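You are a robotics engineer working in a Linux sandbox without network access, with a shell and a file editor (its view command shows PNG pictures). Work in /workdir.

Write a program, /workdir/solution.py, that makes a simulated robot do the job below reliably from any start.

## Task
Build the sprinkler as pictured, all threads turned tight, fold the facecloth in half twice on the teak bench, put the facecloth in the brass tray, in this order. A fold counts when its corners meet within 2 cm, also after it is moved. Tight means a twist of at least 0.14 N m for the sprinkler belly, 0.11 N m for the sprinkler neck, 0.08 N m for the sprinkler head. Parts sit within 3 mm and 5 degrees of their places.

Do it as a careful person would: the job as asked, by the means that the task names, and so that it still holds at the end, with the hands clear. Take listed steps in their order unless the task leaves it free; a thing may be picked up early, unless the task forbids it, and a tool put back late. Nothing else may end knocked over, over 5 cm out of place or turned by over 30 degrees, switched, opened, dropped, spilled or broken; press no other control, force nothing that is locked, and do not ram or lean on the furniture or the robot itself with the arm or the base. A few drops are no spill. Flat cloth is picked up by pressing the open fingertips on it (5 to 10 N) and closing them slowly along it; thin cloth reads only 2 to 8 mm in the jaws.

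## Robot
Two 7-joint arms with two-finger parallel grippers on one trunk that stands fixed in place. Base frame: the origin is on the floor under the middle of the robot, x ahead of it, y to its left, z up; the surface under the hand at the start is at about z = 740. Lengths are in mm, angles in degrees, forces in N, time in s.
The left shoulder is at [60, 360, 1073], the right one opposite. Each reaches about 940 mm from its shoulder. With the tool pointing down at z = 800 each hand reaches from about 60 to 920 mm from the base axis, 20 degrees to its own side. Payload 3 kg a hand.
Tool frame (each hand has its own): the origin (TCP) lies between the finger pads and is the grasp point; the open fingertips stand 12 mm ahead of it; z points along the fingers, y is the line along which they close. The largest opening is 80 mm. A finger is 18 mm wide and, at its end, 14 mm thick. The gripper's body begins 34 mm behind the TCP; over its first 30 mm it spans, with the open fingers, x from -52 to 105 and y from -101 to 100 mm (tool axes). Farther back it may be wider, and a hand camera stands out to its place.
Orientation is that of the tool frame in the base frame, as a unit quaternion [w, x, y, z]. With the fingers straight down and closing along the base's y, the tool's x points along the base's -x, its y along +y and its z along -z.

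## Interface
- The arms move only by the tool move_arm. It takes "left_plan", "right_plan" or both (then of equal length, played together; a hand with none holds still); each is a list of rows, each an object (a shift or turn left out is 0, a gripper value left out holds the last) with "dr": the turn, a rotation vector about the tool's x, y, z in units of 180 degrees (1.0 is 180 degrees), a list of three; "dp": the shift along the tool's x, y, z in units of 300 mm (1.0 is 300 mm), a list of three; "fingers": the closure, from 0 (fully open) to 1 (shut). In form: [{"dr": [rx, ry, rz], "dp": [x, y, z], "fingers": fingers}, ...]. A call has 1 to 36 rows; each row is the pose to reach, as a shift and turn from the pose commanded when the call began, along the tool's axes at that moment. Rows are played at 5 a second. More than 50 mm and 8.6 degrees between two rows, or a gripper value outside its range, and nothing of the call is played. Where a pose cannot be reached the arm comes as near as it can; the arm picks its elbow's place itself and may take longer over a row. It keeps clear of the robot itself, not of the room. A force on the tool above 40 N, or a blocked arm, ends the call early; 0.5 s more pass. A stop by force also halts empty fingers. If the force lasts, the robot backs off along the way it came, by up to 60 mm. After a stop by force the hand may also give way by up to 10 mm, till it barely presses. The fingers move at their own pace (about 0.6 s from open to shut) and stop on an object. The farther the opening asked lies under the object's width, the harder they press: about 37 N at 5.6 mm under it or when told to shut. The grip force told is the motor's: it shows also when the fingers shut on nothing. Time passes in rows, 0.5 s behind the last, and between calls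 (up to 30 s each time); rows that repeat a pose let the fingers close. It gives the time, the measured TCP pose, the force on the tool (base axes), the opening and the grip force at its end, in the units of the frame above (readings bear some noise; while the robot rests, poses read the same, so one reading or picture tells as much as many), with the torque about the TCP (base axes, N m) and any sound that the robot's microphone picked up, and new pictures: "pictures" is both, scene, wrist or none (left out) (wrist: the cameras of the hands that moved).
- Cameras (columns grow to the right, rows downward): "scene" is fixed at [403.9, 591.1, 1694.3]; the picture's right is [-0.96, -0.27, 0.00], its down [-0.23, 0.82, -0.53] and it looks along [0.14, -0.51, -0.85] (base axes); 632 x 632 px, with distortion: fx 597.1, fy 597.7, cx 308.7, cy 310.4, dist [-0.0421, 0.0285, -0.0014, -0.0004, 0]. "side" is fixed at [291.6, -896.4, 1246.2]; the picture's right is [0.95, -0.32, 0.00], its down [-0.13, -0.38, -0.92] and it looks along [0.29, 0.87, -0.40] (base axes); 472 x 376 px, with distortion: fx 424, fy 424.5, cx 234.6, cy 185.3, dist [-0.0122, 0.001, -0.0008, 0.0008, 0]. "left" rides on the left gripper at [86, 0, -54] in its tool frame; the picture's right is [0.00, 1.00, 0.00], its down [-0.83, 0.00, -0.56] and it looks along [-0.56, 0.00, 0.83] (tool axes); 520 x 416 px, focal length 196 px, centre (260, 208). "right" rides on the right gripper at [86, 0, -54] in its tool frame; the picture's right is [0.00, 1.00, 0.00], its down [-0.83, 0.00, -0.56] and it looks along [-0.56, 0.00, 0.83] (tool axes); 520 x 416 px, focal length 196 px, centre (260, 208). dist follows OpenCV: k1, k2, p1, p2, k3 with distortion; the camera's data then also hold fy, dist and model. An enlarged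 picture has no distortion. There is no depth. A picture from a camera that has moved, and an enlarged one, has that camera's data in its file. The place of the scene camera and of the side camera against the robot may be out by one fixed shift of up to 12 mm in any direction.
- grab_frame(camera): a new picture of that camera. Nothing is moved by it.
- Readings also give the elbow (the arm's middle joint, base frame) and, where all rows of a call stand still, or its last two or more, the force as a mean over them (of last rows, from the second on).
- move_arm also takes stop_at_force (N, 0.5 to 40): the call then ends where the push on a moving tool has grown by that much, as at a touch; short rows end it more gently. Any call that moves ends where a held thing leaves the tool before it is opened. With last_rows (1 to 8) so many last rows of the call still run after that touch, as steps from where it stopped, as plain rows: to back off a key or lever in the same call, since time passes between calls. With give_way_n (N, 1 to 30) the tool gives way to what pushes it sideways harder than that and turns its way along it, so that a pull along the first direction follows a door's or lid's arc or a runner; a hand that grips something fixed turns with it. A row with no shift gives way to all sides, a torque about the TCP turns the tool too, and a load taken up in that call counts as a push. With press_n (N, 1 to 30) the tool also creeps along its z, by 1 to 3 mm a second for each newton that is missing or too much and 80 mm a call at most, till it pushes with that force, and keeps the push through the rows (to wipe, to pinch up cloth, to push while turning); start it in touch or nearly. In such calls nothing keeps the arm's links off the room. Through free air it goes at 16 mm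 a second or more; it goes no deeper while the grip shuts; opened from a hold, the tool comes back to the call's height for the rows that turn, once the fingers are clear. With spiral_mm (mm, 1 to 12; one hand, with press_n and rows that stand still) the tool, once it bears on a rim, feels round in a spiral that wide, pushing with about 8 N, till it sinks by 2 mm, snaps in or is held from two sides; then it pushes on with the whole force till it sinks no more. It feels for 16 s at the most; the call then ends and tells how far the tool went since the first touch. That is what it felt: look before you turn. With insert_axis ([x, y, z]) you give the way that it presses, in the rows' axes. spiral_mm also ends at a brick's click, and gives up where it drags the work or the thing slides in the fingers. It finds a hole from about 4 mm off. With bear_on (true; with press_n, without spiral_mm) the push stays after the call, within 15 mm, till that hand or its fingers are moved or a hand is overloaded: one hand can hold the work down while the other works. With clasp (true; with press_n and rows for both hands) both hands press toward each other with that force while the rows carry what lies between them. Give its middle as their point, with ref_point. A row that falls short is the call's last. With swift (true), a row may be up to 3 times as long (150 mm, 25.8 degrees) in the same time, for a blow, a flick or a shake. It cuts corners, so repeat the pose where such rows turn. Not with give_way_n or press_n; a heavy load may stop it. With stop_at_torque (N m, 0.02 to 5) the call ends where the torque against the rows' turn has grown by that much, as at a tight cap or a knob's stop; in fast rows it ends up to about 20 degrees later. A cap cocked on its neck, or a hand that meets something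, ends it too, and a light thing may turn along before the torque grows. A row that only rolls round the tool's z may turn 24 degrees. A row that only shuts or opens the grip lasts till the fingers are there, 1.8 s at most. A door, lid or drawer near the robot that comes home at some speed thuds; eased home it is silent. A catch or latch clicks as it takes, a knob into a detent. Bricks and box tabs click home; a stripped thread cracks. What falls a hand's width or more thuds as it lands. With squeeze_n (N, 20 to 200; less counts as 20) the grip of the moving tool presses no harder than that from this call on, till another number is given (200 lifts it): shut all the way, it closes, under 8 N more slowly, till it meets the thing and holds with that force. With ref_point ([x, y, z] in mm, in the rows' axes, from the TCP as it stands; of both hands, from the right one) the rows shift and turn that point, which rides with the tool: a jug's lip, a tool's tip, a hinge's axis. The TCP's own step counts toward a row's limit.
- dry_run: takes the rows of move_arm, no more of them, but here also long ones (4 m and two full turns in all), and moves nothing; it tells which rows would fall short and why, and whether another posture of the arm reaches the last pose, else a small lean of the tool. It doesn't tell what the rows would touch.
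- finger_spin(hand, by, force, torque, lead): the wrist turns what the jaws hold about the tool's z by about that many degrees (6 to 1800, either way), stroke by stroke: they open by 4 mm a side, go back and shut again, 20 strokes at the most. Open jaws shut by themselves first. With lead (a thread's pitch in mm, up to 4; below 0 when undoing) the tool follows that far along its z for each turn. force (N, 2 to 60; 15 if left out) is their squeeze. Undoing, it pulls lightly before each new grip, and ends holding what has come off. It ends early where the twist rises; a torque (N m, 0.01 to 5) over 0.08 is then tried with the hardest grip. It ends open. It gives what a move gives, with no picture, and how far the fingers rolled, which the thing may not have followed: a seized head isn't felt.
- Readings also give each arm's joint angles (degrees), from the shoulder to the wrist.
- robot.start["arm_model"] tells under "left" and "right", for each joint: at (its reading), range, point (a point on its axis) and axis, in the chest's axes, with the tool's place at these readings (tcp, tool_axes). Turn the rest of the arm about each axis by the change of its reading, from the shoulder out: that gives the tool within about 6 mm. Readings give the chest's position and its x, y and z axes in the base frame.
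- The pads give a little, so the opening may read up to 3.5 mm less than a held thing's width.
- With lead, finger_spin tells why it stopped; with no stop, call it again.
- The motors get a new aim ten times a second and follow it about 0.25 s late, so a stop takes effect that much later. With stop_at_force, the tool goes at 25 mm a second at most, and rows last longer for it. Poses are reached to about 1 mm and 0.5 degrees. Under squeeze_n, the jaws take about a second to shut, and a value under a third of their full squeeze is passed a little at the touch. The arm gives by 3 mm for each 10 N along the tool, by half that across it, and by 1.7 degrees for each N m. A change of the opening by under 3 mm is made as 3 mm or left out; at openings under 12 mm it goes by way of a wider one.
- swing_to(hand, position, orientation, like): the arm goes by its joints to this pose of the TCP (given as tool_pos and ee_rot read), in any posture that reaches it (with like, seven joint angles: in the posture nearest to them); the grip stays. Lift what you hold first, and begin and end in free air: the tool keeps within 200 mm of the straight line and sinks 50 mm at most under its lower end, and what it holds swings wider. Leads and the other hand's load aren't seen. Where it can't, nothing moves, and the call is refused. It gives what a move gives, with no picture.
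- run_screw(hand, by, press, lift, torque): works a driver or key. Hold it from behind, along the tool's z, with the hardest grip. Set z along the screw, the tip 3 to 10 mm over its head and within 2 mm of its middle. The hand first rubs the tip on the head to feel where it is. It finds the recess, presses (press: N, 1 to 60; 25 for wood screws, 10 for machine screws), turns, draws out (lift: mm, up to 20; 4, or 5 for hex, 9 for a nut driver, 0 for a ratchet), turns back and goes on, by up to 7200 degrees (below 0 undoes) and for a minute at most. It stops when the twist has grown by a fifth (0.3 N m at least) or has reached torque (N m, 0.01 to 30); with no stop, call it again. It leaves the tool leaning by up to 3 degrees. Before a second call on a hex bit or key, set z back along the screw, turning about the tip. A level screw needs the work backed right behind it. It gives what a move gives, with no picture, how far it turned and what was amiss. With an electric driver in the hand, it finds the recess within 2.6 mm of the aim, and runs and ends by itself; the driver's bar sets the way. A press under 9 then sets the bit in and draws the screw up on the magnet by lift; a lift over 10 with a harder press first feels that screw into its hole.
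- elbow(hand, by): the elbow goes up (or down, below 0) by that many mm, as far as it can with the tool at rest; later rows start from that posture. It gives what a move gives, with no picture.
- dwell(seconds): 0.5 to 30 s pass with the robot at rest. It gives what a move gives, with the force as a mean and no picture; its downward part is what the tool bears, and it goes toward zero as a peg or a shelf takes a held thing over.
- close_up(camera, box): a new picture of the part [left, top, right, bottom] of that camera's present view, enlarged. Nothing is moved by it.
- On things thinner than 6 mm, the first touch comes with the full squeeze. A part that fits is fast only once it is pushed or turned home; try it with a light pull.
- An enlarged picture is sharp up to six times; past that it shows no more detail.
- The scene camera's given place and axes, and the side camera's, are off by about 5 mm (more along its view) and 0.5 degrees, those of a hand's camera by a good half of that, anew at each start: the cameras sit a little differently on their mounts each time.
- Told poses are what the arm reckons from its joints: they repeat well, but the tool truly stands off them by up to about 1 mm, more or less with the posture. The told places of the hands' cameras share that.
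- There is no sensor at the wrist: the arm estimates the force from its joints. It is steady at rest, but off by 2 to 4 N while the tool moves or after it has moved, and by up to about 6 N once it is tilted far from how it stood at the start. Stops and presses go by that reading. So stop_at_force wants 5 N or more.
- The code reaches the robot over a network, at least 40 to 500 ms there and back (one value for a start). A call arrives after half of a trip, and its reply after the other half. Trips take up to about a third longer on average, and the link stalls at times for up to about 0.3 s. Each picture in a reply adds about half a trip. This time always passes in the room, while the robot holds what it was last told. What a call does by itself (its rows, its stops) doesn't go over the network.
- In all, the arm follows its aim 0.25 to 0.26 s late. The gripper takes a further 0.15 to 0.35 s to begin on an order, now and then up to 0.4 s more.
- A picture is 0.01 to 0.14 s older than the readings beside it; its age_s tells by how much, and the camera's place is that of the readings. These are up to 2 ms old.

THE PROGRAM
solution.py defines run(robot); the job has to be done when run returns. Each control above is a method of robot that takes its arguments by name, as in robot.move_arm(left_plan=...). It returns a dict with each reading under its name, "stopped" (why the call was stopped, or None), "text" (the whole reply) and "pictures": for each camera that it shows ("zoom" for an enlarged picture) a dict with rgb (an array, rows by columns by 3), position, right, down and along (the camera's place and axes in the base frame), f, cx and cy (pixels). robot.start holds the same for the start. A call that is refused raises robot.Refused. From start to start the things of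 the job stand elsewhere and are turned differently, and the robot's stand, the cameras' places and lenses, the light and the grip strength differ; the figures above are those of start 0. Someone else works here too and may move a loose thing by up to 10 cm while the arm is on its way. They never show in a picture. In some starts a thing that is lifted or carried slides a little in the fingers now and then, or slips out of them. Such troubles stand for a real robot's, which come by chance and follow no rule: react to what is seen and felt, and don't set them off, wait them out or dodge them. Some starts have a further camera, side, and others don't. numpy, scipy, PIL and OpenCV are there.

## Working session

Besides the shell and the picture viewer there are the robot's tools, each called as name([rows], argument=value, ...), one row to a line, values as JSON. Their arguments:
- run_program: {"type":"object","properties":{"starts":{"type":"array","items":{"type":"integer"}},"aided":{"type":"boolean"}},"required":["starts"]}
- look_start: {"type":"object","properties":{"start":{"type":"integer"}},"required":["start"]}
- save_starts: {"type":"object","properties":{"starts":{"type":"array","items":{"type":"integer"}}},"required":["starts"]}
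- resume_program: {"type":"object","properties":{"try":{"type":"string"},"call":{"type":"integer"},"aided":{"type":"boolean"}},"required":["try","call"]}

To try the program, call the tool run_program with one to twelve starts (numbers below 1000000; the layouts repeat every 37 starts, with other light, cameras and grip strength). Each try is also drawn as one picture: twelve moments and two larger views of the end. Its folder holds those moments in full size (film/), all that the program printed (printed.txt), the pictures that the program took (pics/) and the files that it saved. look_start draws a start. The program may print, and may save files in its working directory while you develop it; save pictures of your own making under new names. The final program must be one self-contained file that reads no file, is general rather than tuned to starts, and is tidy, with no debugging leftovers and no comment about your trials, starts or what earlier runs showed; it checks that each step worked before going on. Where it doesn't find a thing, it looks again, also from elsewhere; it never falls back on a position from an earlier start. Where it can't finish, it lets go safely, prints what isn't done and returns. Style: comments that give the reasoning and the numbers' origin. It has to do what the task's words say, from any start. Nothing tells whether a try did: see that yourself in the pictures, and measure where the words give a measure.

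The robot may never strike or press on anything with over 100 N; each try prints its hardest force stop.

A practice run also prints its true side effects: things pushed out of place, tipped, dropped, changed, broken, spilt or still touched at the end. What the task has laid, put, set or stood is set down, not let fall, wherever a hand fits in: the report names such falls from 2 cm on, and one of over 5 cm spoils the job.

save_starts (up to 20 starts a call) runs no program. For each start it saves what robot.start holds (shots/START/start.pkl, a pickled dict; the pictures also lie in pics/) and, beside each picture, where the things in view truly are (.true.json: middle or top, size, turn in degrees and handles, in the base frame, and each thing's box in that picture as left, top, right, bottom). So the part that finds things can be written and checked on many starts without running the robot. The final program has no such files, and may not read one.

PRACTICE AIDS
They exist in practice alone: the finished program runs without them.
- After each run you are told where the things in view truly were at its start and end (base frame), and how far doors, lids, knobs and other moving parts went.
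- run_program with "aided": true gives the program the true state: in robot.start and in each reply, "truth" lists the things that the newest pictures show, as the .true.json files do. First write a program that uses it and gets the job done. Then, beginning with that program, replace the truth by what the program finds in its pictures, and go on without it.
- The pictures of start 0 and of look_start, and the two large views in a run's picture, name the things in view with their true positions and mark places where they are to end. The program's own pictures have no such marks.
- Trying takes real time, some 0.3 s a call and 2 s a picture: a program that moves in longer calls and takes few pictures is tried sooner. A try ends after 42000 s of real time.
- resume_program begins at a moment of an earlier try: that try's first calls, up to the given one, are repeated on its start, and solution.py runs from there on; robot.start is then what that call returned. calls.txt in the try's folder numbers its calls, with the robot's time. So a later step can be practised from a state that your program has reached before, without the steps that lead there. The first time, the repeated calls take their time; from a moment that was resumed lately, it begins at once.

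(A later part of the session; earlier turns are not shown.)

```bash
cd /workdir && sed -n 560,1130p solution.py
```

```text
    (22, 0), (22, 10.3), (0, 11.5), (0, 15.8), (12, 15.7), (22.2, 11.4), (58.1, 5.8), (60.4, 10.3),
    (63, 10.3), (63, 6), (100, 6), (100, 4.2), (108, 4.1), (108, 0)], rests=[0, 94])
COLLAR = Shape('collar', [
    (3, 7), (0, 7), (0, 14.6), (10, 14.3), (10, 12.5), (3, 11), (3, 7)],
    rests=[0, 33, 90, 147, 180])
HEAD = Shape('head', [
    (9, 0), (9, 4.3), (0, 4.7), (0, 9.5), (6.9, 9.3), (13, 13.3), (21.3, 12.4), (26, 8), (26, 0)],
    rests=[0, 75, 94, 134, 180])

# The leaflet's steps. A seat is the height of the part's bottom over the foot's. The top grip is
# the TCP's height over the part's bottom, with the part upright in the pads' grooves, and the
# width there; side grips are the heights at which the pads may touch. A thread's twist is the
# task's figure plus 0.03 N m for the error of the reading. The head's passes through all three
# threads, so it is raised to the belly's figure plus twice that error.
Thread = namedtuple('Thread', 'pitch turns twist')


class Step(namedtuple('Step', 'shape seat top_grip side_grips thread')):
    @property
    def run(self):
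        """How far over its seat the part stands before it is turned in."""
        return self.thread.pitch * self.thread.turns if self.thread else 0.0


STEPS = [
    Step(BELLY, 30, (70, 19), [31], Thread(1.5, 2.8, 0.17)),
    Step(THIMBLE, 88, (31.3, 13), [15], None),  # taken deeper, its rim jolts at the pads' cross groove
    Step(NECK, 92, (78, 12), [80, 36], Thread(2.0, 3.0, 0.14)),
    Step(COLLAR, 155, (14, 29), [5, 7.5], None),
    Step(HEAD, 192, (16, 26), [13, 18], Thread(1.0, 2.4, 0.20)),
]


def stacked(steps):
    """The shape of the foot with these steps built on it."""
    canvas = np.zeros((400, 2300), np.uint8)  # ten cells to the mm
    for shape, seat in [(FOOT, 0)] + [(step.shape, step.seat) for step in steps]:
        cells = (shape.section + [seat + shape.height / 2, 0]) * 10
        cv2.fillPoly(canvas, [cells.round().astype(np.int32)], 1)
    canvas = ndimage.binary_closing(np.pad(canvas, 20), iterations=12)[20:, 20:]  # the threads' play
    contours, _ = cv2.findContours(np.uint8(canvas), cv2.RETR_EXTERNAL, cv2.CHAIN_APPROX_NONE)
    outline = max(contours, key=len)[:, 0]  # from the corner at (0, 0), outward first
    top = np.flatnonzero(outline[:, 1] == 0)[1]
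    return Shape('foot', cv2.approxPolyDP(outline[:top + 1], 2, False)[:, 0] / 10, rests=[0])


STACKS = [stacked(STEPS[:count]) for count in range(len(STEPS) + 1)]


def stack_at(point, count):
    """The foot with so many parts on it, standing on the board."""
    return Part(STACKS[count], at_height(point, BOARD_TOP + STACKS[count].height / 2))


def match_edges(view, part, window):
    """Looks for the picture's edge up to `window` mm either side of each edge of the part.

    Returns the model's points, their normals in the picture, the pixels where the edges were
    found, and how clear each was, from 0 to 1.
    """
    points, ways = part.edges(view.place)
    pixels = view.project(points)
    along = unit(view.project(points + 0.1 * ways) - pixels)
    normals = along[:, ::-1] * [1, -1]
    span = max(window * view.scale(part.centre), 1.5)
    offsets = np.linspace(-span, span, 13)
    spots = pixels[:, None] + offsets[:, None] * normals[:, None]
    pitch = max(span / 6, 1.0)

    def change(way):
        step = pitch * way[:, None]
        return norm(sample(view.lab, spots + step) - sample(view.lab, spots - step))

    # An edge that runs the wrong way is another thing's edge.
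    strength = np.maximum(change(normals) - change(along), 0)
    strength = strength / (strength + 5) * view.shows(spots)
    best = (strength * np.exp(-0.5 * (offsets / span) ** 2))[:, 1:-1].argmax(1) + 1
    before, peak, after = np.take_along_axis(strength, best[:, None] + [-1, 0, 1], 1).T
    nudge = np.clip(0.5 * (after - before) / np.maximum(2 * peak - before - after, 1e-3), -0.5, 0.5)
    found = pixels + (offsets[best] + nudge * span / 6)[:, None] * normals
    shown = view.shows(pixels)
    return points[shown], normals[shown], found[shown], peak[shown]


def edge_support(views, part):
    """How well the pictures show the part's edges just where they should be, from 0 to 1."""
    peaks = np.concatenate([match_edges(view, part, 0.4)[3] for view in views])
    return peaks.sum() / (len(peaks) + 20)


def align(views, part, free, windows=(4, 3, 2, 1.5, 1, 0.7), mount=None):
    """Moves a part till its edges lie on those in the pictures, by Gauss-Newton steps.

    `free` says how far x, y, z (mm) and the axis (degrees) may be out. With `mount`, the
    camera's mount is corrected too, in place.
    """
    start = part
    # The task puts the hand cameras' errors at about 3 mm and 0.3 degrees.
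    spread = np.r_[free[:3], np.radians([free[3]] * 2), [3, 3, 4, 0.005, 0.005, 0.005]] + 1e-6
    count = 5 if mount is None else 11
    for window in windows:
        sideways = part.frame(UP)[:2]
        strayed = np.r_[part.centre - start.centre, sideways @ np.cross(start.axis, part.axis),
                        np.zeros(6) if mount is None else mount]
        # A fit is trusted to about the window's width, since errors along an edge go together.
        matrix = np.diag(window ** 2 / spread ** 2)
        vector = -matrix @ strayed
        for view in views:
            points, normals, found, clear = match_edges(view, part, window)
            if len(points) < 10:
                continue
            scale = view.scale(part.centre)
            miss = ((found - view.project(points)) * normals).sum(1) / scale
            # The plane through the eye and an edge: moving a point across it moves the edge.
            across = np.c_[normals, -((found - view.centre) * normals).sum(1) / view.f]
            local = (points - view.place) @ view.axes
            across *= (view.f / scale / local[:, 2])[:, None]
            pull = across @ view.axes.T
            slopes = np.c_[pull, np.cross(points - part.centre, pull) @ sideways.T,
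                           -across, -np.cross(local, across)]
            weight = clear ** 2 / (1 + (miss / (0.5 * window)) ** 2)
            matrix += slopes.T @ (slopes * weight[:, None])
            vector += slopes.T @ (miss * weight)
        step = np.linalg.solve(matrix[:count, :count], vector[:count])
        turn = Rotation.from_rotvec(step[3:5] @ sideways)
        part = Part(part.shape, part.centre + step[:3], turn.apply(part.axis))
        if mount is not None:
            mount += step[5:]
            for view in views:
                view.remount(mount)
    return part


# ---------------------------------------------------------------- the bench and what stands on it
# Hues as log(red / green) and log(blue / green). The teak's own is measured in each picture,
# and the others count from it, which takes out the colour of the light.
TEAK_HUE = np.array([0.29, -0.44])
BOARD_HUE = np.array([-0.40, 0.45])
PAPER_HUE = np.array([-0.26, 0.35])
BOARD_TOP, TRAY_FLOOR, TRAY_RIM = BENCH + 10, BENCH + 4, BENCH + 18
BOARD_SIZE, TRAY_SIZE = (300, 220), (280, 210)
BENCH_LENGTH = 1295.0
LEAFLET_WIDTH = 420.0
LEAFLET_SECTION = np.array([(0, 0), (134, 265), (193, 0)], float)  # depth and height of the easel


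def likeness(hue, wanted, spread=0.11):
    return np.exp(-0.5 * (norm(hue - wanted) / spread) ** 2)


def commonest(hues, guess):
    """The peak of these hues that lies nearest to a guess."""
    for reach in (0.2, 0.12, 0.08):
        near = hues[norm(hues - guess) < reach]
        guess = np.median(near, axis=0) if len(near) > 50 else guess
    return guess


def tint(view):
    """The picture's hues, counted from the teak's."""
    return view.hue - commonest(view.hue[::4, ::4].reshape(-1, 2), TEAK_HUE)


class Oblong:
    """A level rectangle."""

    def __init__(self, centre, yaw, size):
        self.centre, self.yaw, self.half = np.array(centre, float), yaw, np.array(size) / 2
        self.axes = np.array([heading(yaw), heading(yaw + 90)])

    def local(self, points):
        return (points - self.centre) @ self.axes.T

    def outside(self, points):
        """How far points lie outside, seen from above; below 0 they are inside."""
        return (np.abs(self.local(points)) - self.half).max(-1)

    def corners(self, margin=0.0):
        signs = np.array([(-1, -1), (1, -1), (1, 1), (-1, 1)])
        return self.centre + signs * (self.half + margin) @ self.axes

    def rim(self, z):
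        corners = self.corners()
        points = np.linspace(corners, np.roll(corners, 1, axis=0), 50).reshape(-1, 3)
        return points * [1, 1, 0] + z * UP


class Chart:
    """A level grid; rows run along x and columns along y."""

    def __init__(self, low, high, step):
        self.step = step
        self.x, self.y = (np.arange(low[k], high[k], step) for k in (0, 1))

    def points(self, z):
        return np.stack(np.broadcast_arrays(self.x[:, None], self.y, z), -1)

    def draw(self, views, measure, z):
        """A measure of the pictures, as the mean over those that show each cell; else 0."""
        total, count = 0.0, 0.0
        for view in views:
            pixels = view.project(self.points(z))
            shown = view.shows(pixels)
            total = total + shown * sample(np.float32(measure(view)), pixels)
            count = count + shown
        return np.float32(total / np.maximum(count, 1))

    def find_oblong(self, views, measure, size, z, yaws):
        """Where the measure is high inside such a rectangle and low round it; and how clearly."""
        drawn = self.draw(views, measure, z)
        reach = self.step * int(np.hypot(*size) / 2 / self.step + 8)
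        around = Chart([-reach] * 2, [reach + 1] * 2, self.step).points(0.0)
        best = (None, -1.0)
        for yaw in yaws:
            outside = Oblong((0, 0, 0), yaw, size).outside(around)
            kernel = np.float32(-outside * np.exp(-0.5 * (outside / 6) ** 2))
            score = cv2.filter2D(drawn, -1, kernel / np.abs(kernel).sum(),
                                 borderType=cv2.BORDER_CONSTANT)
            i, j = np.unravel_index(score.argmax(), score.shape)
            if score[i, j] > best[1]:
                best = (Oblong((self.x[i], self.y[j], z), yaw, size), score[i, j])
        return best


def find_outline(name, views, measure, size, z, beyond=150.0, least=0.3):
    """Finds a rectangular thing anywhere before the robot: first roughly, then to 1.5 mm."""
    rough, _ = Chart((beyond, -500), (1000, 700), 5.0).find_oblong(
        views, measure, size, z, np.arange(-36, 37, 3))
    reach = max(size) / 2 + 70
    fine, clear = Chart(rough.centre - reach, rough.centre + reach, 1.5).find_oblong(
        views, measure, size, z, rough.yaw + np.arange(-3, 3.1, 0.75))
    if clear < least:
        raise Mishap(f'the {name} was not seen')
    return fine


def teak_measure(view):
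    return likeness(tint(view), 0)


def find_tray(views):
    def measure(view):
        # The brass shows yellow or, where it mirrors a lamp, white; but never bluish and dim.
        # The cloth is as wide as the tray is long, so it must count neither way.
        hue = tint(view)
        return (1 - 2 * np.maximum(likeness(hue, 0), likeness(hue, BOARD_HUE))) * (pink_measure(view) <= 0)
    return find_outline('tray', views, measure, TRAY_SIZE, TRAY_RIM - 4)


def showing(hue):
    return lambda view: likeness(tint(view), hue) - teak_measure(view)


def find_board(views):
    board = find_outline('board', views, showing(BOARD_HUE), np.array(BOARD_SIZE) - 6, BOARD_TOP)
    board.half += 3  # its edge is bare
    return board


class Layout:
    """Where the bench ends, and where the board, the tray and the leaflet are."""

    def __init__(self, views):
        self.board, self.tray = find_board(views), find_tray(views)
        # The leaflet leans back, so only the strip along its foot lies where the chart puts it.
        self.leaflet = find_outline('leaflet', views, showing(PAPER_HUE), (30, LEAFLET_WIDTH),
                                    BENCH + 5, beyond=self.board.centre[0] + 160, least=0.15)
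        # The bench stands square to the robot, with a wall at its left end.
        chart = Chart((150, self.board.centre[1] - 400), (800, self.board.centre[1] + 700), 2.0)
        teak = chart.draw(views, lambda view: 2 * teak_measure(view) - 1, BENCH)
        rise = ndimage.gaussian_filter1d(teak.mean(1), 2, order=1)
        self.front = chart.x[(rise * (chart.x < self.board.centre[0] - 120)).argmax()]
        fall = ndimage.gaussian_filter1d(teak[chart.x > self.front].mean(0), 3, order=1)
        self.wall = chart.y[(fall * (chart.y > self.board.centre[1] + 200)).argmin()]

    def floor(self, points):
        """The height of the surface under these points."""
        return np.select([self.tray.outside(points) < 0, self.board.outside(points) < 0],
                         [TRAY_RIM, BOARD_TOP], BENCH)

    def easel(self):
        """Points all over the leaflet."""
        depth, height = np.vstack([np.linspace(a, b, 16) for a, b in
                                   zip(LEAFLET_SECTION, LEAFLET_SECTION[1:])]).T[..., None]
        front = at_height(self.leaflet.centre, BENCH) - self.leaflet.half[0] * self.leaflet.axes[0]
        section = front + depth * self.leaflet.axes[0] + height * UP
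        along = np.linspace(-1, 1, 24)[:, None, None] * (LEAFLET_WIDTH / 2 + 8) * self.leaflet.axes[1]
        return (section + along).reshape(-1, 3)

    def solids(self):
        return np.vstack([self.board.rim(BOARD_TOP), self.tray.rim(TRAY_RIM), self.easel()])


# ---------------------------------------------------------------- finding the parts
def oddness(view, layout):
    """1 where a pixel is unlike the board or bench behind it, -1 where like it, 0 where unsure."""
    pixels = np.dstack(np.meshgrid(*(np.arange(n, dtype=np.float32) for n in view.free.shape[::-1])))
    ground = view.on_level(pixels, BENCH)
    off_board = layout.board.outside(view.on_level(pixels, BOARD_TOP))
    leaflet = cv2.convexHull(np.int32(view.project(layout.easel() - 3 * layout.leaflet.axes[0]).clip(-2e4, 2e4)))
    known = ((cv2.fillConvexPoly(view.free.copy(), leaflet, 0) > 0)
             & (ground[..., 0] > layout.front + 3) & (ground[..., 1] < layout.wall - 5)
             & (layout.tray.outside(view.on_level(pixels, TRAY_RIM - 8)) > 8))
    teak = commonest(view.hue[known & (off_board > 8)][::7], TEAK_HUE)
    board = commonest(view.hue[known & (off_board < -8)][::7], teak + BOARD_HUE)
    # Along the board's edge the ground may be any blend of the two.
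    blend = np.clip((view.hue - teak) @ (board - teak) / norm(board - teak) ** 2, 0, 1)
    blend = np.where(np.abs(off_board + 2) < 7, blend, off_board < 0)
    unlike = norm(view.hue - teak - blend[..., None] * (board - teak)) / 0.1
    # Steel mirrors the ground's hue, but it glints, and its brightness changes every way, where
    # the grain and the board's edges run straight along one of the board's axes.
    scale = view.scale(view.on_level(np.array(view.free.shape[::-1]) / 2, BENCH))
    changes = [sample(view.light, view.project(ground + way)) - sample(view.light, view.project(ground - way))
               for way in layout.board.axes]
    busy = np.minimum(*(cv2.GaussianBlur(np.abs(change), (0, 0), 1.2 * scale) for change in changes))
    coarse = cv2.resize(view.light, None, fx=0.25 / scale, fy=0.25 / scale, interpolation=cv2.INTER_AREA)
    glint = view.light - cv2.resize(ndimage.median_filter(coarse, 13), view.light.shape[::-1])
    unlike = np.hypot(unlike, np.maximum(busy / 0.08, glint / 0.35))
    return np.float32(known * np.tanh(unlike ** 2 - 1))


class Search:
    """Looks for the parts in a set of pictures taken from different sides."""

    def __init__(self, views, layout):
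        self.views, self.layout = [copy.copy(view) for view in views], layout
        self.odd = [oddness(view, layout) for view in views]

    def explain(self, part):
        """What a part that was found covers is no sign of another."""
        for view, odd in zip(self.views, self.odd):
            cover = part.paint(np.zeros(odd.shape, np.uint8), view.project)
            rim = int(np.clip(2 * view.scale(part.centre), 1, 20))
            cover = cv2.dilate(cover, np.ones((3, 3), np.uint8), iterations=rim) > 0
            odd[cover], view.free = 0, np.uint8(view.free * ~cover)

    def score(self, points):
        """The mean oddness where the pictures show these clouds of points."""
        return np.mean([sample(odd, view.project(points)).mean(-1)
                        for view, odd in zip(self.views, self.odd)], axis=0)

    def guesses(self, shape, centre, reach, count):
        """The likeliest places, each with the tilts and headings that the shape could lie at there."""
        chart = Chart(centre - reach, centre + reach, np.clip(shape.reach / 8, 2.5, 4.5))
        spots = np.vstack([chart.points(z).reshape(-1, 3) for z in (BENCH, BOARD_TOP)])
        off_board = self.layout.board.outside(spots)
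        spots = spots[np.where(spots[:, 2] == BENCH, off_board > -8, off_board < 8)]
        # Only places whose middle could be inside the part are worth the full comparison.
        waist = np.array([[0, 0.7 * shape.lining[:, 1].min()]])
        core = np.maximum(*(self.score(spots[:, None] + Part(shape, UP * z).rings(waist, 8)[0])
                            for z in (shape.height / 2, shape.radius)))
        spots = spots[core >= min(core.max() - 0.2, 0.3 if shape.reach > 30 else -0.1)]
        headings = heading(np.arange(0, 360, 10 if shape is NECK else 20))  # finer for a slender part
        poses = [[Part(shape, UP * shape.centre_height(axis), axis) for axis in
                  (np.sin(tilt) * headings + np.cos(tilt) * UP)[:None if np.sin(tilt) > 0.01 else 1]]
                 for tilt in np.radians(shape.rests)]
        scores = [np.array([self.score(spots[:, None] + pose.skin()) for pose in tilted])
                  for tilted in poses]
        # The brass tray throws a wide glow on the bench, whereas a part has plain ground round it.
        around = self.score(spots[:, None] + (shape.reach + 8) * heading(np.arange(0, 360, 20)))
        scores = [table - np.maximum(around + 0.5, 0) / 2 for table in scores]
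        best = np.vstack(scores).max(0)
        for _ in range(count):
            place = spots[best.argmax()]
            near = norm((spots - place)[:, :2]) < max(shape.reach / 3, 8)
            for tilted, table in zip(poses, scores):
                for pose, row in zip(tilted, np.where(near, table, -1)):
                    if row.max() > best.max() - 0.2:
                        yield Part(shape, spots[row.argmax()] + pose.centre, pose.axis)
            best[norm((spots - place)[:, :2]) < shape.reach * 1.3] = -1
            if best.max() < 0.1:
                return

    def refine(self, guess):
        """The part fitted from a guess, and how sure the fit is, from 0 to 1."""
        standing = min(guess.tilt, 180 - guess.tilt) < 0.1
        windows = (7, 5, 4, 3, 2, 1.5, 1, 0.7)[0 if guess.shape.reach > 30 else 2:]
        part = align(self.views, guess, (4, 4, 3, 0.5 if standing else 10), windows)
        filled = max(self.score(part.skin()), 0.05)
        return part, edge_support(self.views, part) * filled ** 0.25

    def neighbours(self, part):
        """A lying part slid, swung and turned end for end: where a fit may have gone astray."""
        along = heading(bearing(part.axis))
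        slide = part.shape.reach / 7
        for k in (-2, -1, 1, 2):
            yield Part(part.shape, part.centre + k * slide * along, part.axis)
        for k, swing in itertools.product((-1, 0, 1), (-9, 9, 180)):
            axis = Rotation.from_euler('z', swing, degrees=True).apply(part.axis)
            yield Part(part.shape, part.centre + k * slide * along, axis)

    def find(self, shapes, centre, reach, count=1, known=()):
        """The best fit of any of these shapes within reach of a place, and its sureness."""
        guesses = [guess for shape in shapes for guess in self.guesses(shape, centre, reach, count)]
        best = max(map(self.refine, [*guesses, *known]), key=lambda fit: fit[1])
        while best[0].tilt > 6:
            better = max(map(self.refine, self.neighbours(best[0])), key=lambda fit: fit[1])
            if better[1] < best[1] + 0.01:
                break
            best = better
        return best


# ---------------------------------------------------------------- keeping clear
SHOULDER = {'left': np.array([60.0, 360.0, 1073.0]), 'right': np.array([60.0, -360.0, 1073.0])}
WRIST_BACK = 207.0  # from the TCP to the wrist's joint, by the arm's model
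WOUND_UP, UNWOUND = 95.0, -150.0  # yaws, counted from the arm's heading, short of joint 7's ends


def arm_heading(hand, point):
    return bearing(point[:3] - SHOULDER[hand])


def in_reach(hand, pose):
    """A quick rule, drawn from dry runs, for the poses that an arm takes without changing posture."""
    wrist = backed(pose, WRIST_BACK)[:3]
    return (300 < norm(wrist - SHOULDER[hand]) < 725
            and UNWOUND - 8 < pose[3] - arm_heading(hand, wrist) < WOUND_UP + 8)


def block_gap(pose, opening, points):
    """The least distance from the hand to these points."""
    blocks = hand_blocks(opening)
    local = ((points - pose[:3]) @ axes_of(pose))[:, None]
    local = local[norm(local[:, 0] - [0, 0, -50]) < 165]
    return norm(np.maximum(np.maximum(blocks[:, 0] - local, local - blocks[:, 1]), 0)).min(initial=40)


def block_corners(pose, opening):
    blocks = hand_blocks(opening)
    corners = blocks[:, list(itertools.product((0, 1), repeat=3)), [0, 1, 2]].reshape(-1, 3)
    return pose[:3] + corners @ axes_of(pose).T


Stance = namedtuple('Stance', 'hand pose joints')
Route = namedtuple('Route', 'ways end')


def stance(arms, hand):
    return Stance(hand, arms.pose(hand), arms.joints(hand))


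class Room:
    """The things on the bench, for the hands and the arms to keep clear of."""

    def __init__(self, layout, chains):
        self.layout, self.chains = layout, chains
        self.solids = layout.solids()
        self.parts = {}  # by name; the foot stands for all that is built on it

    def others(self, name):
        return [part for key, part in self.parts.items() if key != name]

    def obstacles(self, but=None):
        return np.vstack([self.solids] + [part.surface() for part in self.others(but)])

    def ball_gap(self, centres, radii, points):
        """The least distance from these balls to the points, the wall and the ground."""
        gaps = [spatial.distance.cdist(centres, points).min(1), self.layout.wall - centres[:, 1],
                centres[:, 2] - self.layout.floor(centres)]
        return (np.min(gaps, axis=0) - radii).min()

    def gap(self, pose, opening, points, load=None):
        """The hand's least distance to the points and the wall; below 0 if it is too low."""
        corners = block_corners(pose, opening)
        if (corners[:, 2] < self.layout.floor(corners) + 1).any():
            return -1.0
        gaps = [block_gap(pose, opening, points), self.layout.wall - 10 - corners[:, 1].max()]
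        if load:
            gaps.append(self.ball_gap(load.centre[None], load.shape.reach, points))
        return min(gaps)

    def lets_in(self, hand, pose, opening, points, margin):
        """Whether the hand can come to this pose both from above and along its fingers."""
        way = [pose, *(backed(pose, d) for d in (20, 45, 70)),
               *(shifted(start, UP * d) for start in (pose, backed(pose, 60)) for d in (30, 70, 120))]
        return all(in_reach(hand, stage) for stage in way) and all(
            self.gap(stage, opening, points) >= margin for stage in way)

    def trace(self, start, ways, points):
        """The stance after these waypoints, if the joints get there and the links stay clear."""
        chain = self.chains[start.hand]
        postures = chain.track(start.joints, steps_through([start.pose, *ways], turn=12))
        # An arm that is nearer than 15 mm to something already may at least move away.
        margin = min(15, self.ball_gap(*chain.balls(start.joints), points) - 3)
        if postures and all(self.ball_gap(*chain.balls(q), points) > margin for q in postures[::-1]):
            return Stance(start.hand, ways[-1], postures[-1])
        return None

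    def route(self, start, goal, opening, load=None):
        """The lowest way up, across and down to a pose that is clear, or None."""
        points = self.obstacles(load and load.shape.name)

        def crossings():
            for z in start.pose[2] + np.arange(0, 330, 30):
                first, last = at_height(start.pose, z), at_height(goal, max(z, goal[2]))
                upright = [np.r_[pose[:4], 0, 0] for pose in (first, last)]
                for ways in ([first, last], [first, *upright, last]):
                    if all(self.gap(pose, opening, points, load and load.carried(start.pose, pose)) > 18
                           for pose in steps_through(ways, stride=25, turn=12)):
                        yield ways

        for ways in itertools.islice(crossings(), 5):
            end = self.trace(start, [*ways, goal], points)
            if end:
                return Route(ways, end)
        return None


def straighten(arms, room, hand, beyond=50):
    """Move by move the shoulder's joints wind up against each other; this undoes it in time."""
    if np.abs(arms.joints(hand)[[0, 2]]).max() > beyond:
        # Here the upper arm stands upright, so those joints turn back without moving the hand.
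        travel(arms, room, hand, pose_at(SHOULDER[hand] + [530, 0, 20]))
        arms.unwind(hand)


OVER_ALL = 1060.0  # a height at which the hand is clear of the finished sprinkler and the leaflet
LOOSE_TOP = BOARD_TOP + NECK.height + 30  # under this the TCP may meet a thing that was moved


def travel(arms, room, hand, goal, opening=None, load=None):
    """Takes the hand up, across and down to a pose."""
    widest = max(arms.width(hand), opening or 0)
    route = room.route(stance(arms, hand), goal, widest, load)
    for z in (BENCH, OVER_ALL):  # with the elbow up, or from high above, there may be a way
        if not route:
            arms.rise(hand, z)
            arms.raise_elbow(hand)
            route = room.route(stance(arms, hand), goal, widest, load)
    check(route, 'there was no clear way')
    first, *ways = route.ways
    if first[2] > arms.pose(hand)[2] + 1:
        # A load is started gently: if the grip on it is poor, it slips before it is high.
        arms.move(hand, *[shifted(arms.pose(hand), UP * rise) for rise in (2, 5, 10, 17, 27) if load], first)
    arms.move(hand, *ways, at_height(goal, np.clip(LOOSE_TOP, goal[2], ways[-1][2])), opening=opening)
    if arms.pose(hand)[2] > goal[2] + 2 and arms.feel(hand, goal):
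        raise Mishap('something was in the way')


# ---------------------------------------------------------------- looking at the sprinkler
OVERVIEW = pose_at((430, 280, 1090), pitch=15)  # shows the bench from the tray to the wall
# From the board's middle: x, y and the pitch at which the fingers hide none of the parts.
SURVEY = ((-15, -140, 15), (-100, 0, 5), (-15, 140, 15), (-60, 280, 10))
# Yaw from the arm's heading, pitch and distance. Seen from opposite sides, a camera's errors
# cancel; to measure those errors takes two distances as well.
STUDY = ((85, -10, 130), (-30, -10, 130), (-145, -10, 130))
HUNT = ((85, -10, 250), (-30, -10, 250), (-145, -10, 250))
CALIBRATION = ((90, 0, 120), (10, 0, 220), (-70, 0, 120), (-145, 0, 190))
SURE, LIKELY = 0.3, 0.25  # fitted parts score 0.4 to 0.7, and fits to the wrong thing under 0.25


class Missing(Mishap):
    """A part is nowhere to be seen on the bench."""


class Scout:
    """Finds the sprinkler's parts with the left hand's camera and keeps the room up to date."""

    def __init__(self, arms, eyes):
        self.arms, self.eyes = arms, eyes
        self.room = None
        self.calibrated = False
        self.last_seen = {}  # where to look first for a part that goes missing

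    def survey(self, built, started, attempt):
        """Looks the bench over for the foot, with the parts that are on it, and the loose parts."""
        aside = heading(137 * attempt) * min(25 * attempt, 50)  # each time from other places
        self.arms.rise('left', OVER_ALL)
        self.arms.move('left', shifted(OVERVIEW, aside), opening=WIDE_OPEN)
        self.arms.raise_elbow('left')
```

```bash
cd /workdir && sed -n 1130,1690p solution.py | cut -c1-125 | head -c 29500
```

```text
        self.arms.raise_elbow('left')
        wholes = [self.eyes.whole('left')]
        board = find_board(wholes)
        # The parts start on the board or just beside it. Later they may be anywhere up to the wall.
        area = Oblong(board.centre + [-20, 90 * bool(attempt), 0], 0, (480, 700) if attempt else (420, 420))
        views = []
        for x, y, pitch in SURVEY[:4 if attempt else 3]:
            spot = np.maximum(board.centre + [x, y, 0] + aside, [350, 0, 1040])
            self.arms.move('left', pose_at(spot, pitch=pitch))
            if not views:  # from here the tray shows best
                wholes.append(self.eyes.whole('left'))
            views.append(self.eyes.closer('left', area.corners(), tiles=2))
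        if not self.calibrated:
            self.find_parts(wholes, views, area, [[FOOT]])
            self.calibrate()
            for view in wholes + views:
                view.remount(self.eyes.mount['left'])
        loose = [step.shape for step in STEPS[built + started:]]
        # A small shape fits inside a large thing, so the large ones are found first.
        self.find_parts(wholes, views, area, [STACKS[built:built + 1 + bool(attempt)]] + [
            [shape] for shape in loose if shape.reach > 30] + [[s for s in loose if s.reach <= 30]])

    def remember(self):
        if self.room:
            self.last_seen.update({name: part.centre for name, part in self.room.parts.items()})

    def find_parts(self, wholes, views, area, groups):
        self.remember()
        self.room = Room(Layout(wholes + views), self.arms.chain)
        search = Search(views, self.room.layout)
        for shapes in groups:
            while shapes:
                part, sure = search.find(shapes, area.centre, np.r_[area.half + 30, 0], count=3)
                if sure < LIKELY:
                    break
                self.room.parts[part.shape.name] = part
                search.explain(part)
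                shapes = [shape for shape in shapes if shape.name != part.shape.name]
        if 'foot' not in self.room.parts:
            raise Mishap('the foot was not seen')

    def viewpoint(self, part, yaw, pitch, distance):
        """The pose nearest to the one asked for that is free and points the fingers at the part."""
        points = self.room.obstacles()
        choices = itertools.product(range(-60, 61, 20), (0, 15, 30, 45), (0, 40, 80, 130, 190))
        for turn, lean, more in sorted(choices, key=lambda c: abs(c[0]) + c[1] + c[2] / 3):
            pose = pose_at(part.centre, arm_heading('left', part.centre) + yaw + turn, pitch + lean)
            pose = backed(pose, distance + more)
            if (in_reach('left', pose) and self.room.gap(pose, WIDE_OPEN, points) > 25
                    and self.room.route(stance(self.arms, 'left'), pose, WIDE_OPEN)):
                return pose
        raise Mishap(f'there was no place to see the {part.shape.name} from')

    def look_round(self, part, looks, margin=18):
        """Enlarged pictures of a part from several sides."""
        straighten(self.arms, self.room, 'left')
        wound = self.arms.pose('left')[3] - arm_heading('left', part.centre)
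        views = []
        for look in looks[::1 if abs(looks[0][0] - wound) < abs(looks[-1][0] - wound) else -1]:
            travel(self.arms, self.room, 'left', self.viewpoint(part, *look), WIDE_OPEN)
            self.arms.raise_elbow('left')
            views.append(self.eyes.closer('left', part.envelope(margin)))
        return views

    def calibrate(self):
        """Measures how the camera sits on the hand, with the foot on the board as the mark."""
        foot = self.room.parts['foot']
        # The other parts are not known yet, so the hand keeps over the tallest.
        views = self.look_round(foot, CALIBRATION)
        mount = np.zeros(6)
        foot = align(views, stack_at(foot.centre, 0), (6, 6, 0, 0), (12, 8, 6, 4, 3, 2, 1.5, 1, 0.7, 0.7), mount)
        if min(edge_support([view], foot) for view in views) < 0.45:
            raise Mishap('the foot did not stay put while it was looked at')
        self.eyes.mount['left'], self.calibrated = mount, True

    def seek(self, guess, looks, reach, least):
        """Looks for a part within reach of a guess. Returns whether it was found with that sureness."""
        name = guess.shape.name
        search = Search(self.look_round(guess, looks, reach), self.room.layout)
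        for other in self.room.others(name):
            search.explain(other)
        part, sure = search.find([guess.shape], guess.centre, np.array([reach, reach, 0]),
                                 count=1 + reach // 50, known=[guess])
        if sure > least:
            self.room.parts[name] = part
        return sure > least

    def hunt(self, shape):
        """Looks for a missing part patch by patch, first where it was last seen. Returns if it was found."""
        parts, middle = self.room.parts, self.room.layout.board.centre
        last = at_height(self.last_seen.get(shape.name, middle), middle[2])
        patches = [middle + [x, y, 0] for x in (-110, 110) for y in (-110, 110, 330)]
        for place in sorted([last, *patches], key=lambda place: norm(place - last)):
            with contextlib.suppress(Mishap):  # the hand may not get round a patch by the wall
                if (self.seek(Part(shape, place + UP * shape.height / 2), HUNT, 130, LIKELY)
                        and self.seek(parts[shape.name], STUDY, 22, SURE)):
                    return True
        return False

    def study(self, shape):
        """Looks closely at a loose part and returns it as it now lies."""
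        name, parts = shape.name, self.room.parts
        self.remember()
        if not (name in parts and self.seek(parts[name], STUDY, 22, SURE) or self.hunt(shape)):
            raise Missing(f'the {name} was not seen')
        straighten(self.arms, self.room, 'left', 80)
        return parts[name]

    def locate_stack(self, views, counts):
        """The foot with any of so many parts on it, as these pictures show it."""
        def support(stack):
            return min(edge_support([view], stack) for view in views)

        stack = max((align(views, stack_at(self.room.parts['foot'].centre, count), (8, 8, 0.5, 0),
                           windows=(12, 9, 6, 4, 3, 2, 1.5, 1, 0.7)) for count in counts), key=support)
        check(support(stack) > SURE, 'the foot was not where it had been')
        return stack

    def inspect(self, built):
        """Looks at the next step's seat. Returns its part, or None if that is not there."""
        step = STEPS[built]
        whole = stack_at(self.room.parts['foot'].centre, built + 1)
        views = self.look_round(whole, STUDY)
        stack = self.locate_stack(views, (built, built + 1))
        self.room.parts['foot'] = stack_at(stack.centre, built + 1)
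        seated = stack.at(step.seat + step.shape.height / 2)
        fits = [align(views, Part(step.shape, seated + UP * rise), (1, 1, 2, 3), windows=(3, 2, 1.5, 1, 0.7))
                for rise in (0, 4, 8)]
        part = max(fits, key=lambda fit: edge_support(views, fit))
        # A part on its seat scores over 0.46; the belly's empty mouth, as the thimble, up to 0.37.
        return part if edge_support(views, part) > 0.41 else None


# ---------------------------------------------------------------- planning grips
Grip = namedtuple('Grip', 'pose width opening')
JAW_PLAY = (14.0, 7.0)  # how much wider than a part the jaws come down round it: wished for, least
MARGINS = (12.0, 5.0, 1.5)  # gaps to other things, likewise
LITTLE_DROP = 6.0  # how far over the ground a part may be let go, where the hand gets no lower


def hover_over(part, pose):
    """Where the hand stops for a last look before a grip, and where it turns in along its fingers."""
    depth = ((pose[:3] - part.surface()) @ axes_of(pose)[:, 2]).max()
    hover = backed(pose, max(depth + 25, 45))
    return shifted(hover, UP * 30), hover


def approach(arms, room, part, grip):
    """The left arm's stance at a grip, or None if it cannot get there."""
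    lookout, hover = hover_over(part, grip.pose)
    route = room.route(stance(arms, 'left'), lookout, WIDE_OPEN)
    end = route and room.trace(route.end, [hover, grip.pose], room.obstacles())
    return end if end and arms.reaches('left', *route.ways, hover, grip.pose) else None


def top_grip(part, step, yaw):
    height, width = step.top_grip
    return Grip(pose_at(part.at(height), yaw), width, width + JAW_PLAY[0])


def plan_top_grip(arms, room, part, step):
    """The grip that takes an upright part from straight above, or None."""
    points = room.obstacles(part.shape.name)
    yaws = arm_heading('left', part.centre) + np.arange(UNWOUND, WOUND_UP, 7)
    for margin in MARGINS:
        for yaw in sorted(yaws, key=lambda yaw: abs(yaw - arms.pose('left')[3])):
            grip = top_grip(part, step, yaw)
            if (room.lets_in('left', grip.pose, grip.opening, points, margin)
                    and approach(arms, room, part, grip)):
                return grip
    return None


def clearance(part, pose, opening):
    """How far the hand is over the level that the part would rest on."""
    bottom = part.centre[2] - part.shape.centre_height(part.axis)
    return block_corners(pose, opening)[:, 2].min() - bottom


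def grips(part, heights, yaws, pitches):
    """The side grips that neither the part nor the ground is in the way of, each with a cost.

    The part may be a little aside of the pads' middle, or ahead of it, toward the tips.
    """
    surface = part.surface()
    for height, yaw, pitch, aside, ahead in itertools.product(
            heights, yaws, pitches, (-9, -6, 0, 6, 9), (0, 4, 7, 9)):
        pose = pose_at(part.at(height), yaw, pitch)
        pose[:3] -= axes_of(pose) @ [aside, 0, ahead]
        x, y, z = ((surface - pose[:3]) @ axes_of(pose)).T
        width = 2 * np.abs(y[(np.abs(x) < 10) & (np.abs(z) < 13)]).max(initial=0)
        grip = Grip(pose, width, width + JAW_PLAY[0])
        room_below = clearance(part, pose, grip.opening)
        if (grip.opening <= WIDE_OPEN and room_below > 1 and in_reach('left', pose)
                and block_gap(pose, grip.opening, surface) > 1.5):
            yield grip, 0.0085 * abs(aside) ** 3 + 0.06 * ahead ** 2 - min(room_below, 5)


def cheapest_first(entries):
    return [entry[1:] for entry in sorted(entries, key=lambda entry: entry[0])]


def tippings(part, step):
    """Side grips, each with the pitch that tips the part toward upright; the most useful first.

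    The hand's body allows 75 to 100 degrees of pitch just over the bench. A part let go within
    15 degrees of upright rocks onto its bottom; one that is tipped too far for that is laid on
    its side first, and one that stands on its head is at least tipped till it topples.
    """
    goals = [(0, 0), (8, 4), (15, 10)]  # tilt and cost
    goals += [(76, 28), (85, 30), (92, 34), (100, 40)] * int(part.tilt > 105)
    goals += [(112, 60), (125, 68)] * int(part.tilt > 165)
    on_end = min(part.tilt, 180 - part.tilt) < 8
    yaws = np.arange(-180, 120, 25) if on_end else bearing(part.axis) + np.arange(-360, 361, 180)
    found = []
    for grip, cost in grips(part, step.side_grips, yaws, range(-44, 66, 4)):
        yaw, pitch = grip.pose[3:5]
        for goal, more in goals:
            then = pitch + np.sign(part.axis @ heading(yaw)) * (goal - part.tilt)
            tipped = np.r_[grip.pose[:4], then, 0]
            if goal < part.tilt and -60 <= then <= 70:
                room_below = clearance(part.carried(grip.pose, tipped), tipped, grip.opening)
                if room_below > 1.5 - LITTLE_DROP:
                    more += 0.05 * max(abs(pitch), abs(then)) - min(room_below, 5) + 12 * (room_below < 1.5)
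                    found.append((cost + more, grip, then))
    return cheapest_first(found)


def carryings(part):
    """Grips from any side that just carry a hemmed-in part; those square to its axis first."""
    yaws = wrap(bearing(part.axis) + np.arange(0, 360, 15))
    if part.shape is COLLAR:  # gripped by its faces, it would stick on the finger inside its cup
        yaws = yaws[np.abs(heading(yaws + 90) @ part.axis) < 0.4]
    return cheapest_first(
        (cost + 0.1 * abs(grip.pose[4]) + 0.5 * grip.width, grip, grip.pose[4])
        for grip, cost in grips(part, [part.shape.height / 2], yaws, range(-42, 57, 7)))


def open_spots(room, part):
    """Level places to set a part down at, the most open first."""
    layout = room.layout
    spots = Chart((layout.front + 90, layout.board.centre[1] - 100),
                  (layout.board.centre[0] + 160, layout.wall - 170), 35).points(BENCH).reshape(-1, 3)
    spots = spots[(np.abs(layout.board.outside(spots)) > part.shape.reach + 20)
                  & (layout.tray.outside(spots) > 60)]
    spots[:, 2] = layout.floor(spots)
    taken = np.array([other.centre for other in room.others(part.shape.name)])
    free = norm((spots[:, None] - taken)[..., :2]).min(1)
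    stretch = np.abs(norm(spots - SHOULDER['left']) - 560)  # at 560 mm the wrist is freest
    merit = np.minimum(free, 190) - 0.3 * stretch + 0.3 * np.minimum(spots[:, 0] - layout.front, 200)
    return spots[free > 100][np.argsort(-merit[free > 100])]


def plan_set_down(room, start, part, grip, pitch):
    """A pose at this pitch that sets the part in the hand down in the open, or None."""
    points = room.obstacles(part.shape.name)
    # The wrist pitches best across the arm, and a lying part with its top to the left is the
    # easiest to stand up.
    turns = [-90, 90, -60, 60, -120, 0]
    axis = part.carried(grip.pose, pose_at(grip.pose[:3], 0, pitch)).axis
    if axis[2] < 0.5:
        turns.sort(key=lambda turn: abs(wrap(bearing(axis) + turn - 90)))
    tries = 0
    for spot, turn in itertools.product(open_spots(room, part)[:24:2], turns):
        pose = pose_at(spot, arm_heading('left', spot) + turn, pitch)
        carried = part.carried(grip.pose, pose)
        room_below = clearance(carried, pose, grip.opening)
        drop = 4.5 - room_below if room_below < 1.5 else 0  # it is felt for down to 3 mm lower
        pose[:3] += spot + UP * (part.shape.centre_height(carried.axis) + drop) - carried.centre
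        if room.lets_in('left', pose, grip.opening, points, MARGINS[0]):
            route = room.route(start, shifted(pose, UP * 20), grip.width, part)
            if route and room.trace(route.end, [pose, backed(pose, 55)], points):
                return pose
            tries += 1
            if tries > 10:
                break
    return None


def plan_move(arms, room, part, choices):
    """The first of these grips and pitches that there is room for, with a pose to set down from."""
    points = room.obstacles(part.shape.name)
    failed = []
    for play, (grip, pitch) in itertools.product(JAW_PLAY, choices):
        grip = grip._replace(opening=grip.width + play)
        # Where the arm cannot make a grip, it cannot make one a few degrees from it either.
        angles = np.r_[grip.pose[3:5], pitch]
        if (any(np.abs(angles - other).max() < 7 for other in failed)
                or not room.lets_in('left', grip.pose, grip.opening, points, MARGINS[-1])):
            continue
        start = approach(arms, room, part, grip)
        place = plan_set_down(room, start, part, grip, pitch) if start else None
        if place is not None:
            return grip, place
        failed.append(angles)
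    return None


# ---------------------------------------------------------------- building the sprinkler
STROKE = WOUND_UP - UNWOUND - 5
# The foot is loose on the board. A light push keeps it still while a thread runs in. It then
# slips round at about 0.013 N m for each newton, so the push sets the twist and also limits it.
LIGHT_PUSH, FIRM_PUSHES = 7, (15, 18, 21, 24)
# A part finds its seat from about 1.2 mm off, so these aims leave no gap between them.
NUDGES = [np.zeros(3)] + [heading(angle) * reach for reach, count in ((1.4, 6), (2.8, 12))
                          for angle in np.arange(count) * 360 / count]
STAND_ASIDE = pose_at((450, -450, OVER_ALL))  # where the right hand waits
CROWDED = 125  # nearer to the foot than this, the hand's body may not fit in beside the stack


class Builder:
    """Builds the sprinkler on its foot with the left hand."""

    def __init__(self, arms, eyes):
        self.arms, self.eyes = arms, eyes
        self.scout = Scout(arms, eyes)
        self.built = 0  # steps that are done
        self.started = False  # whether the next step's part has got onto its seat
        self.held = None  # the part in the hand as it lay when it was taken, and the grip

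    @property
    def room(self):
        return self.scout.room

    def build(self):
        """Returns whether the sprinkler is complete."""
        mishaps = []  # how many steps were done at each
        while mishaps.count(self.built) < 8:
            try:
                self.free_the_hand()
                self.arms.rise('right', OVER_ALL)
                self.arms.move('right', STAND_ASIDE)
                self.scout.survey(self.built, self.started, len(mishaps))
                while self.built < len(STEPS):
                    self.add(STEPS[self.built])
                self.arms.rise('left', OVER_ALL)
                return True
            except Mishap as mishap:
                print(f'Sprinkler: {mishap}.')
                mishaps.append(self.built)
        return False

    def add(self, step):
        if not self.started:
            if self.built < 3:
                self.clear_round_the_foot()
            with contextlib.suppress(Missing):  # it may have slipped from the hand onto its seat
                self.take(*self.ready(step))
                self.insert(step)
        if not self.held:
            part = self.on_its_seat(step)
            self.take(part, top_grip(part, step, arm_heading('left', part.centre) + WOUND_UP))
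        if step.thread:
            self.screw(step)
        else:
            self.arms.roll('left', 20, press_n=LIGHT_PUSH)  # a little turn lets it slip home
        self.let_go()
        part = self.on_its_seat(step)
        if abs(part.at(0)[2] - BOARD_TOP - step.seat) > 2.5 or part.tilt > 4:
            raise Mishap(f'the {step.shape.name} is not home')
        self.built, self.started = self.built + 1, False

    def on_its_seat(self, step):
        part = self.scout.inspect(self.built)
        self.started = part is not None
        check(self.started, f'the {step.shape.name} is not on its seat')
        return part

    def ready(self, step):
        """Gets a part to stand upright where it can be taken from above. Returns it and that grip."""
        name = step.shape.name
        for _ in range(7):
            part = self.scout.study(step.shape)
            grip = plan_top_grip(self.arms, self.room, part, step) if part.tilt < 6 else None
            if grip:
                return part, grip
            if not self.shift(part, step):  # clear the nearest neighbour away
                gaps = {other.shape: norm(other.surface() - part.centre).min() for other in self.room.others(name)}
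                near = sorted((shape for shape in gaps if shape.name != 'foot' and gaps[shape] < CROWDED), key=gaps.get)
                check(any(self.shift(self.scout.study(shape)) for shape in near),
                      f'there was no way to take the {name}')
        raise Mishap(f'the {name} would not stand up')

    def shift(self, part, step=None):
        """Sets a part down in the open; for a step, nearer upright. Returns whether there was a way."""
        plan = (step and part.tilt >= 6 and plan_move(self.arms, self.room, part, tippings(part, step))
                or plan_move(self.arms, self.room, part, carryings(part)))
        if plan:
            self.take(part, plan[0])
            self.set_down(plan[1])
        return bool(plan)

    def clear_round_the_foot(self):
        """Moves the last parts off, where the hand could not get at them beside the tall neck."""
        for step in STEPS[3:]:
            part = self.room.parts.get(step.shape.name)
            if part and norm((part.centre - self.room.parts['foot'].centre)[:2]) < CROWDED:
                self.shift(self.scout.study(step.shape), step)

    def take(self, part, grip):
        """Grips a part, if it is still where it was seen."""
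        arms, name, pose = self.arms, part.shape.name, grip.pose
        lookout, hover = hover_over(part, pose)
        travel(arms, self.room, 'left', lookout, WIDE_OPEN)
        view = self.eyes.closer('left', part.envelope(8))
        again = align([view], part, (1, 1, 0.5, 1), windows=(1.5, 1, 0.7))
        if edge_support([view], again) < 0.3 or norm(again.centre - part.centre) > 2.5:
            raise Mishap(f'the {name} has moved')
        arms.grip(['left'], grip.opening)
        if arms.feel('left', hover, pose) and norm((arms.pose('left') - pose)[:3]) > 2.5:
            raise Mishap(f'the hand touched something on its way to the {name}')
        arms.grip(['left'], 0)
        self.held = (part, grip._replace(pose=arms.pose('left')))
        self.check_hold()

    def check_hold(self):
        part, grip = self.held
        # A part gripped askew, or at a flange, may go over onto a narrower piece.
        if not grip.width / 2 < self.arms.width('left') < grip.width + 5:
            raise Mishap(f'the {part.shape.name} is not properly in the hand')

    def load(self):
        part, grip = self.held
        return part.carried(grip.pose, self.arms.pose('left'))

    def set_down(self, place):
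        arms = self.arms
        travel(arms, self.room, 'left', shifted(place, UP * 20), load=self.load())
        self.check_hold()
        arms.feel('left', shifted(place, -UP * 3), stride=2)
        arms.move('left', shifted(arms.pose('left'), UP * 1.0))
        part = self.load()
        self.room.parts[part.shape.name] = part
        self.let_go()

    def let_go(self):
        """Takes the push off, opens the jaws just enough, and draws them back off the part."""
        arms = self.arms
        arms.ease('left')
        if self.held:
            arms.open_slowly(['left'], max(self.held[1].opening, arms.width('left') + JAW_PLAY[-1]), 4)
        self.held = None
        pose = arms.pose('left')
        arms.move('left', backed(pose, 15), backed(pose, 55), stride=15)

    def free_the_hand(self):
        """After a mishap: sets down what is still held, and backs off."""
        arms = self.arms
        if self.held and not self.started:  # if it has fallen, it is looked for here first
            self.room.parts[self.held[0].shape.name] = self.load()
        if self.held and not self.started and arms.width('left') > 4:
            grip = Grip(arms.pose('left'), arms.width('left'), arms.width('left') + JAW_PLAY[0])
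            self.held = (self.load(), grip)
            place = plan_set_down(self.room, stance(arms, 'left'), *self.held, grip.pose[4])
            if place is None:  # from high up, with the arm unwound, the next go may find some
                arms.rise('left', OVER_ALL)
                straighten(arms, self.room, 'left', 0)
                raise Mishap('there was no room to set the part down')
            self.set_down(place)
        elif self.held or arms.pose('left')[2] < 1000:
            self.let_go()

    def foot_of_load(self, step):
        """Where the bottom of the upright part in the hand is, counted from the TCP."""
        pose = self.arms.pose('left')
        fingers = axes_of(pose)[:, 2]
        meant = Part(step.shape, pose[:3] + fingers * (step.top_grip[0] - step.shape.height / 2), -fingers)
        views = [self.eyes.closer('left', meant.envelope(14))]
        # It may have slid toward the tips.
        fits = [align(views, Part(step.shape, meant.centre + fingers * slid, -fingers),
                      (0.7, 0.7, 3, 2), windows=(4, 3, 2, 1.5, 1, 0.7)) for slid in (0, 5, 10, 15)]
        part = max(fits, key=lambda fit: edge_support(views, fit))
        if (edge_support(views, part) < SURE or part.tilt > 4
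                or norm((part.centre - meant.centre)[:2]) > 3):
            raise Mishap(f'the {step.shape.name} has slipped askew in the hand')
        return part.at(0) - pose[:3]

    def insert(self, step):
        """Carries the held part over the stack and lowers it onto its seat."""
        arms, room, name = self.arms, self.room, step.shape.name
        stack = room.parts['foot']
        over = stack.at(stack.shape.height + step.top_grip[0] + 22)
        yaw = arm_heading('left', over) + WOUND_UP
        travel(arms, room, 'left', pose_at(over, yaw - 180), load=self.load())
        views = [self.eyes.closer('left', stack.envelope(10))]
        arms.move('left', pose_at(over, yaw))
        views.append(self.eyes.closer('left', stack.envelope(10)))
        self.check_hold()
        stack = self.scout.locate_stack(views, [self.built])
        offset = self.foot_of_load(step)
        seat = stack.at(step.seat + step.run)
        for nudge in NUDGES:
            aim = pose_at(seat + nudge - offset, yaw)
            clear = stack.at(stack.shape.height + 5)[2] - offset[2]
            arms.settle('left', at_height(aim, clear))
            arms.feel('left', shifted(aim, -UP * 4), stride=2)
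            if arms.pose('left')[2] < aim[2] + 3.8:  # on the rim, it would stand 5.5 mm or more too high
                break
            arms.move('left', at_height(arms.pose('left'), clear + 10))
            self.check_hold()
            again = self.foot_of_load(step)
            if abs(again[2] - offset[2]) > 2.5:  # it has slid since
                offset = again
        else:
            raise Mishap(f'the {name} did not go in')
        arms.ease('left')
        self.held = (Part(step.shape, seat + nudge + UP * step.shape.height / 2), self.held[1]._replace(pose=aim))
        self.started = True
        del room.parts[name]
        room.parts['foot'] = stack_at(stack.centre, self.built + 1)

    def twist(self, **options):
        """Turns on in short steps and returns the mean torque, whose error changes with each move."""
        readings = []
        for _ in range(6):
            self.arms.roll('left', 7, **options)
            readings.append(self.arms.reply['left_ft_torque'][2])
        return np.mean(readings)

    def wind_back(self, pose, width):
        """Opens the jaws round the part and turns them back for the next stroke."""
        arms = self.arms
        arms.ease('left')
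        arms.grip(['left'], width + 16)
        # The pads may have slid down to a wider piece, which they would rub on their way round.
        arms.move('left', np.r_[pose[:3] + UP * 2, arms.pose('left')[3], 0, 0])
        arms.roll('left', arms.pose('left')[3] - pose[3])
        arms.move('left', pose)

    def screw(self, step):
        """Turns the held part in, stroke by stroke, till it bears the twist that the task asks for."""
        arms, thread, width = self.arms, step.thread, step.top_grip[1]
        home = at_height(arms.pose('left'), BOARD_TOP + step.seat + step.top_grip[0])
        strokes = int(np.ceil(thread.turns * 360 / STROKE))
        for left in range(strokes)[::-1]:
            arms.roll('left', STROKE, press_n=LIGHT_PUSH)
            if left == strokes - 1:  # if it has ridden up on the rim, it would fall when let go
                self.started = self.load().at(0)[2] < BOARD_TOP + step.seat + step.run + 3.3
                check(self.started, f'the {step.shape.name} did not catch its thread')
            self.wind_back(shifted(home, UP * step.run * left / strokes), width)
            if left:
                arms.grip(['left'], 0)
                self.check_hold()
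        # What the torque reads with nothing in the jaws, over the same stretch of the turn.
        idle = np.mean([self.twist(), self.twist()])
        for push in FIRM_PUSHES:
            self.wind_back(home, width)
            arms.grip(['left'], 0)
            self.check_hold()
            for _ in range(3):
                if self.twist(press_n=push) - idle > thread.twist:
                    return
                if arms.pose('left')[2] < home[2] - 5:  # the pads have slid down the part
                    break
        raise Mishap(f'the {step.shape.name} did not come tight')


# ---------------------------------------------------------------- the facecloth in pictures
CLOTH_LONG, CLOTH_SHORT, CLOTH_THICK = 397.0, 280.0, 5.0  # measured from pictures
HEM_HUE, HEM_WIDTH = np.array([-0.22, 0.33]), 15.0
```

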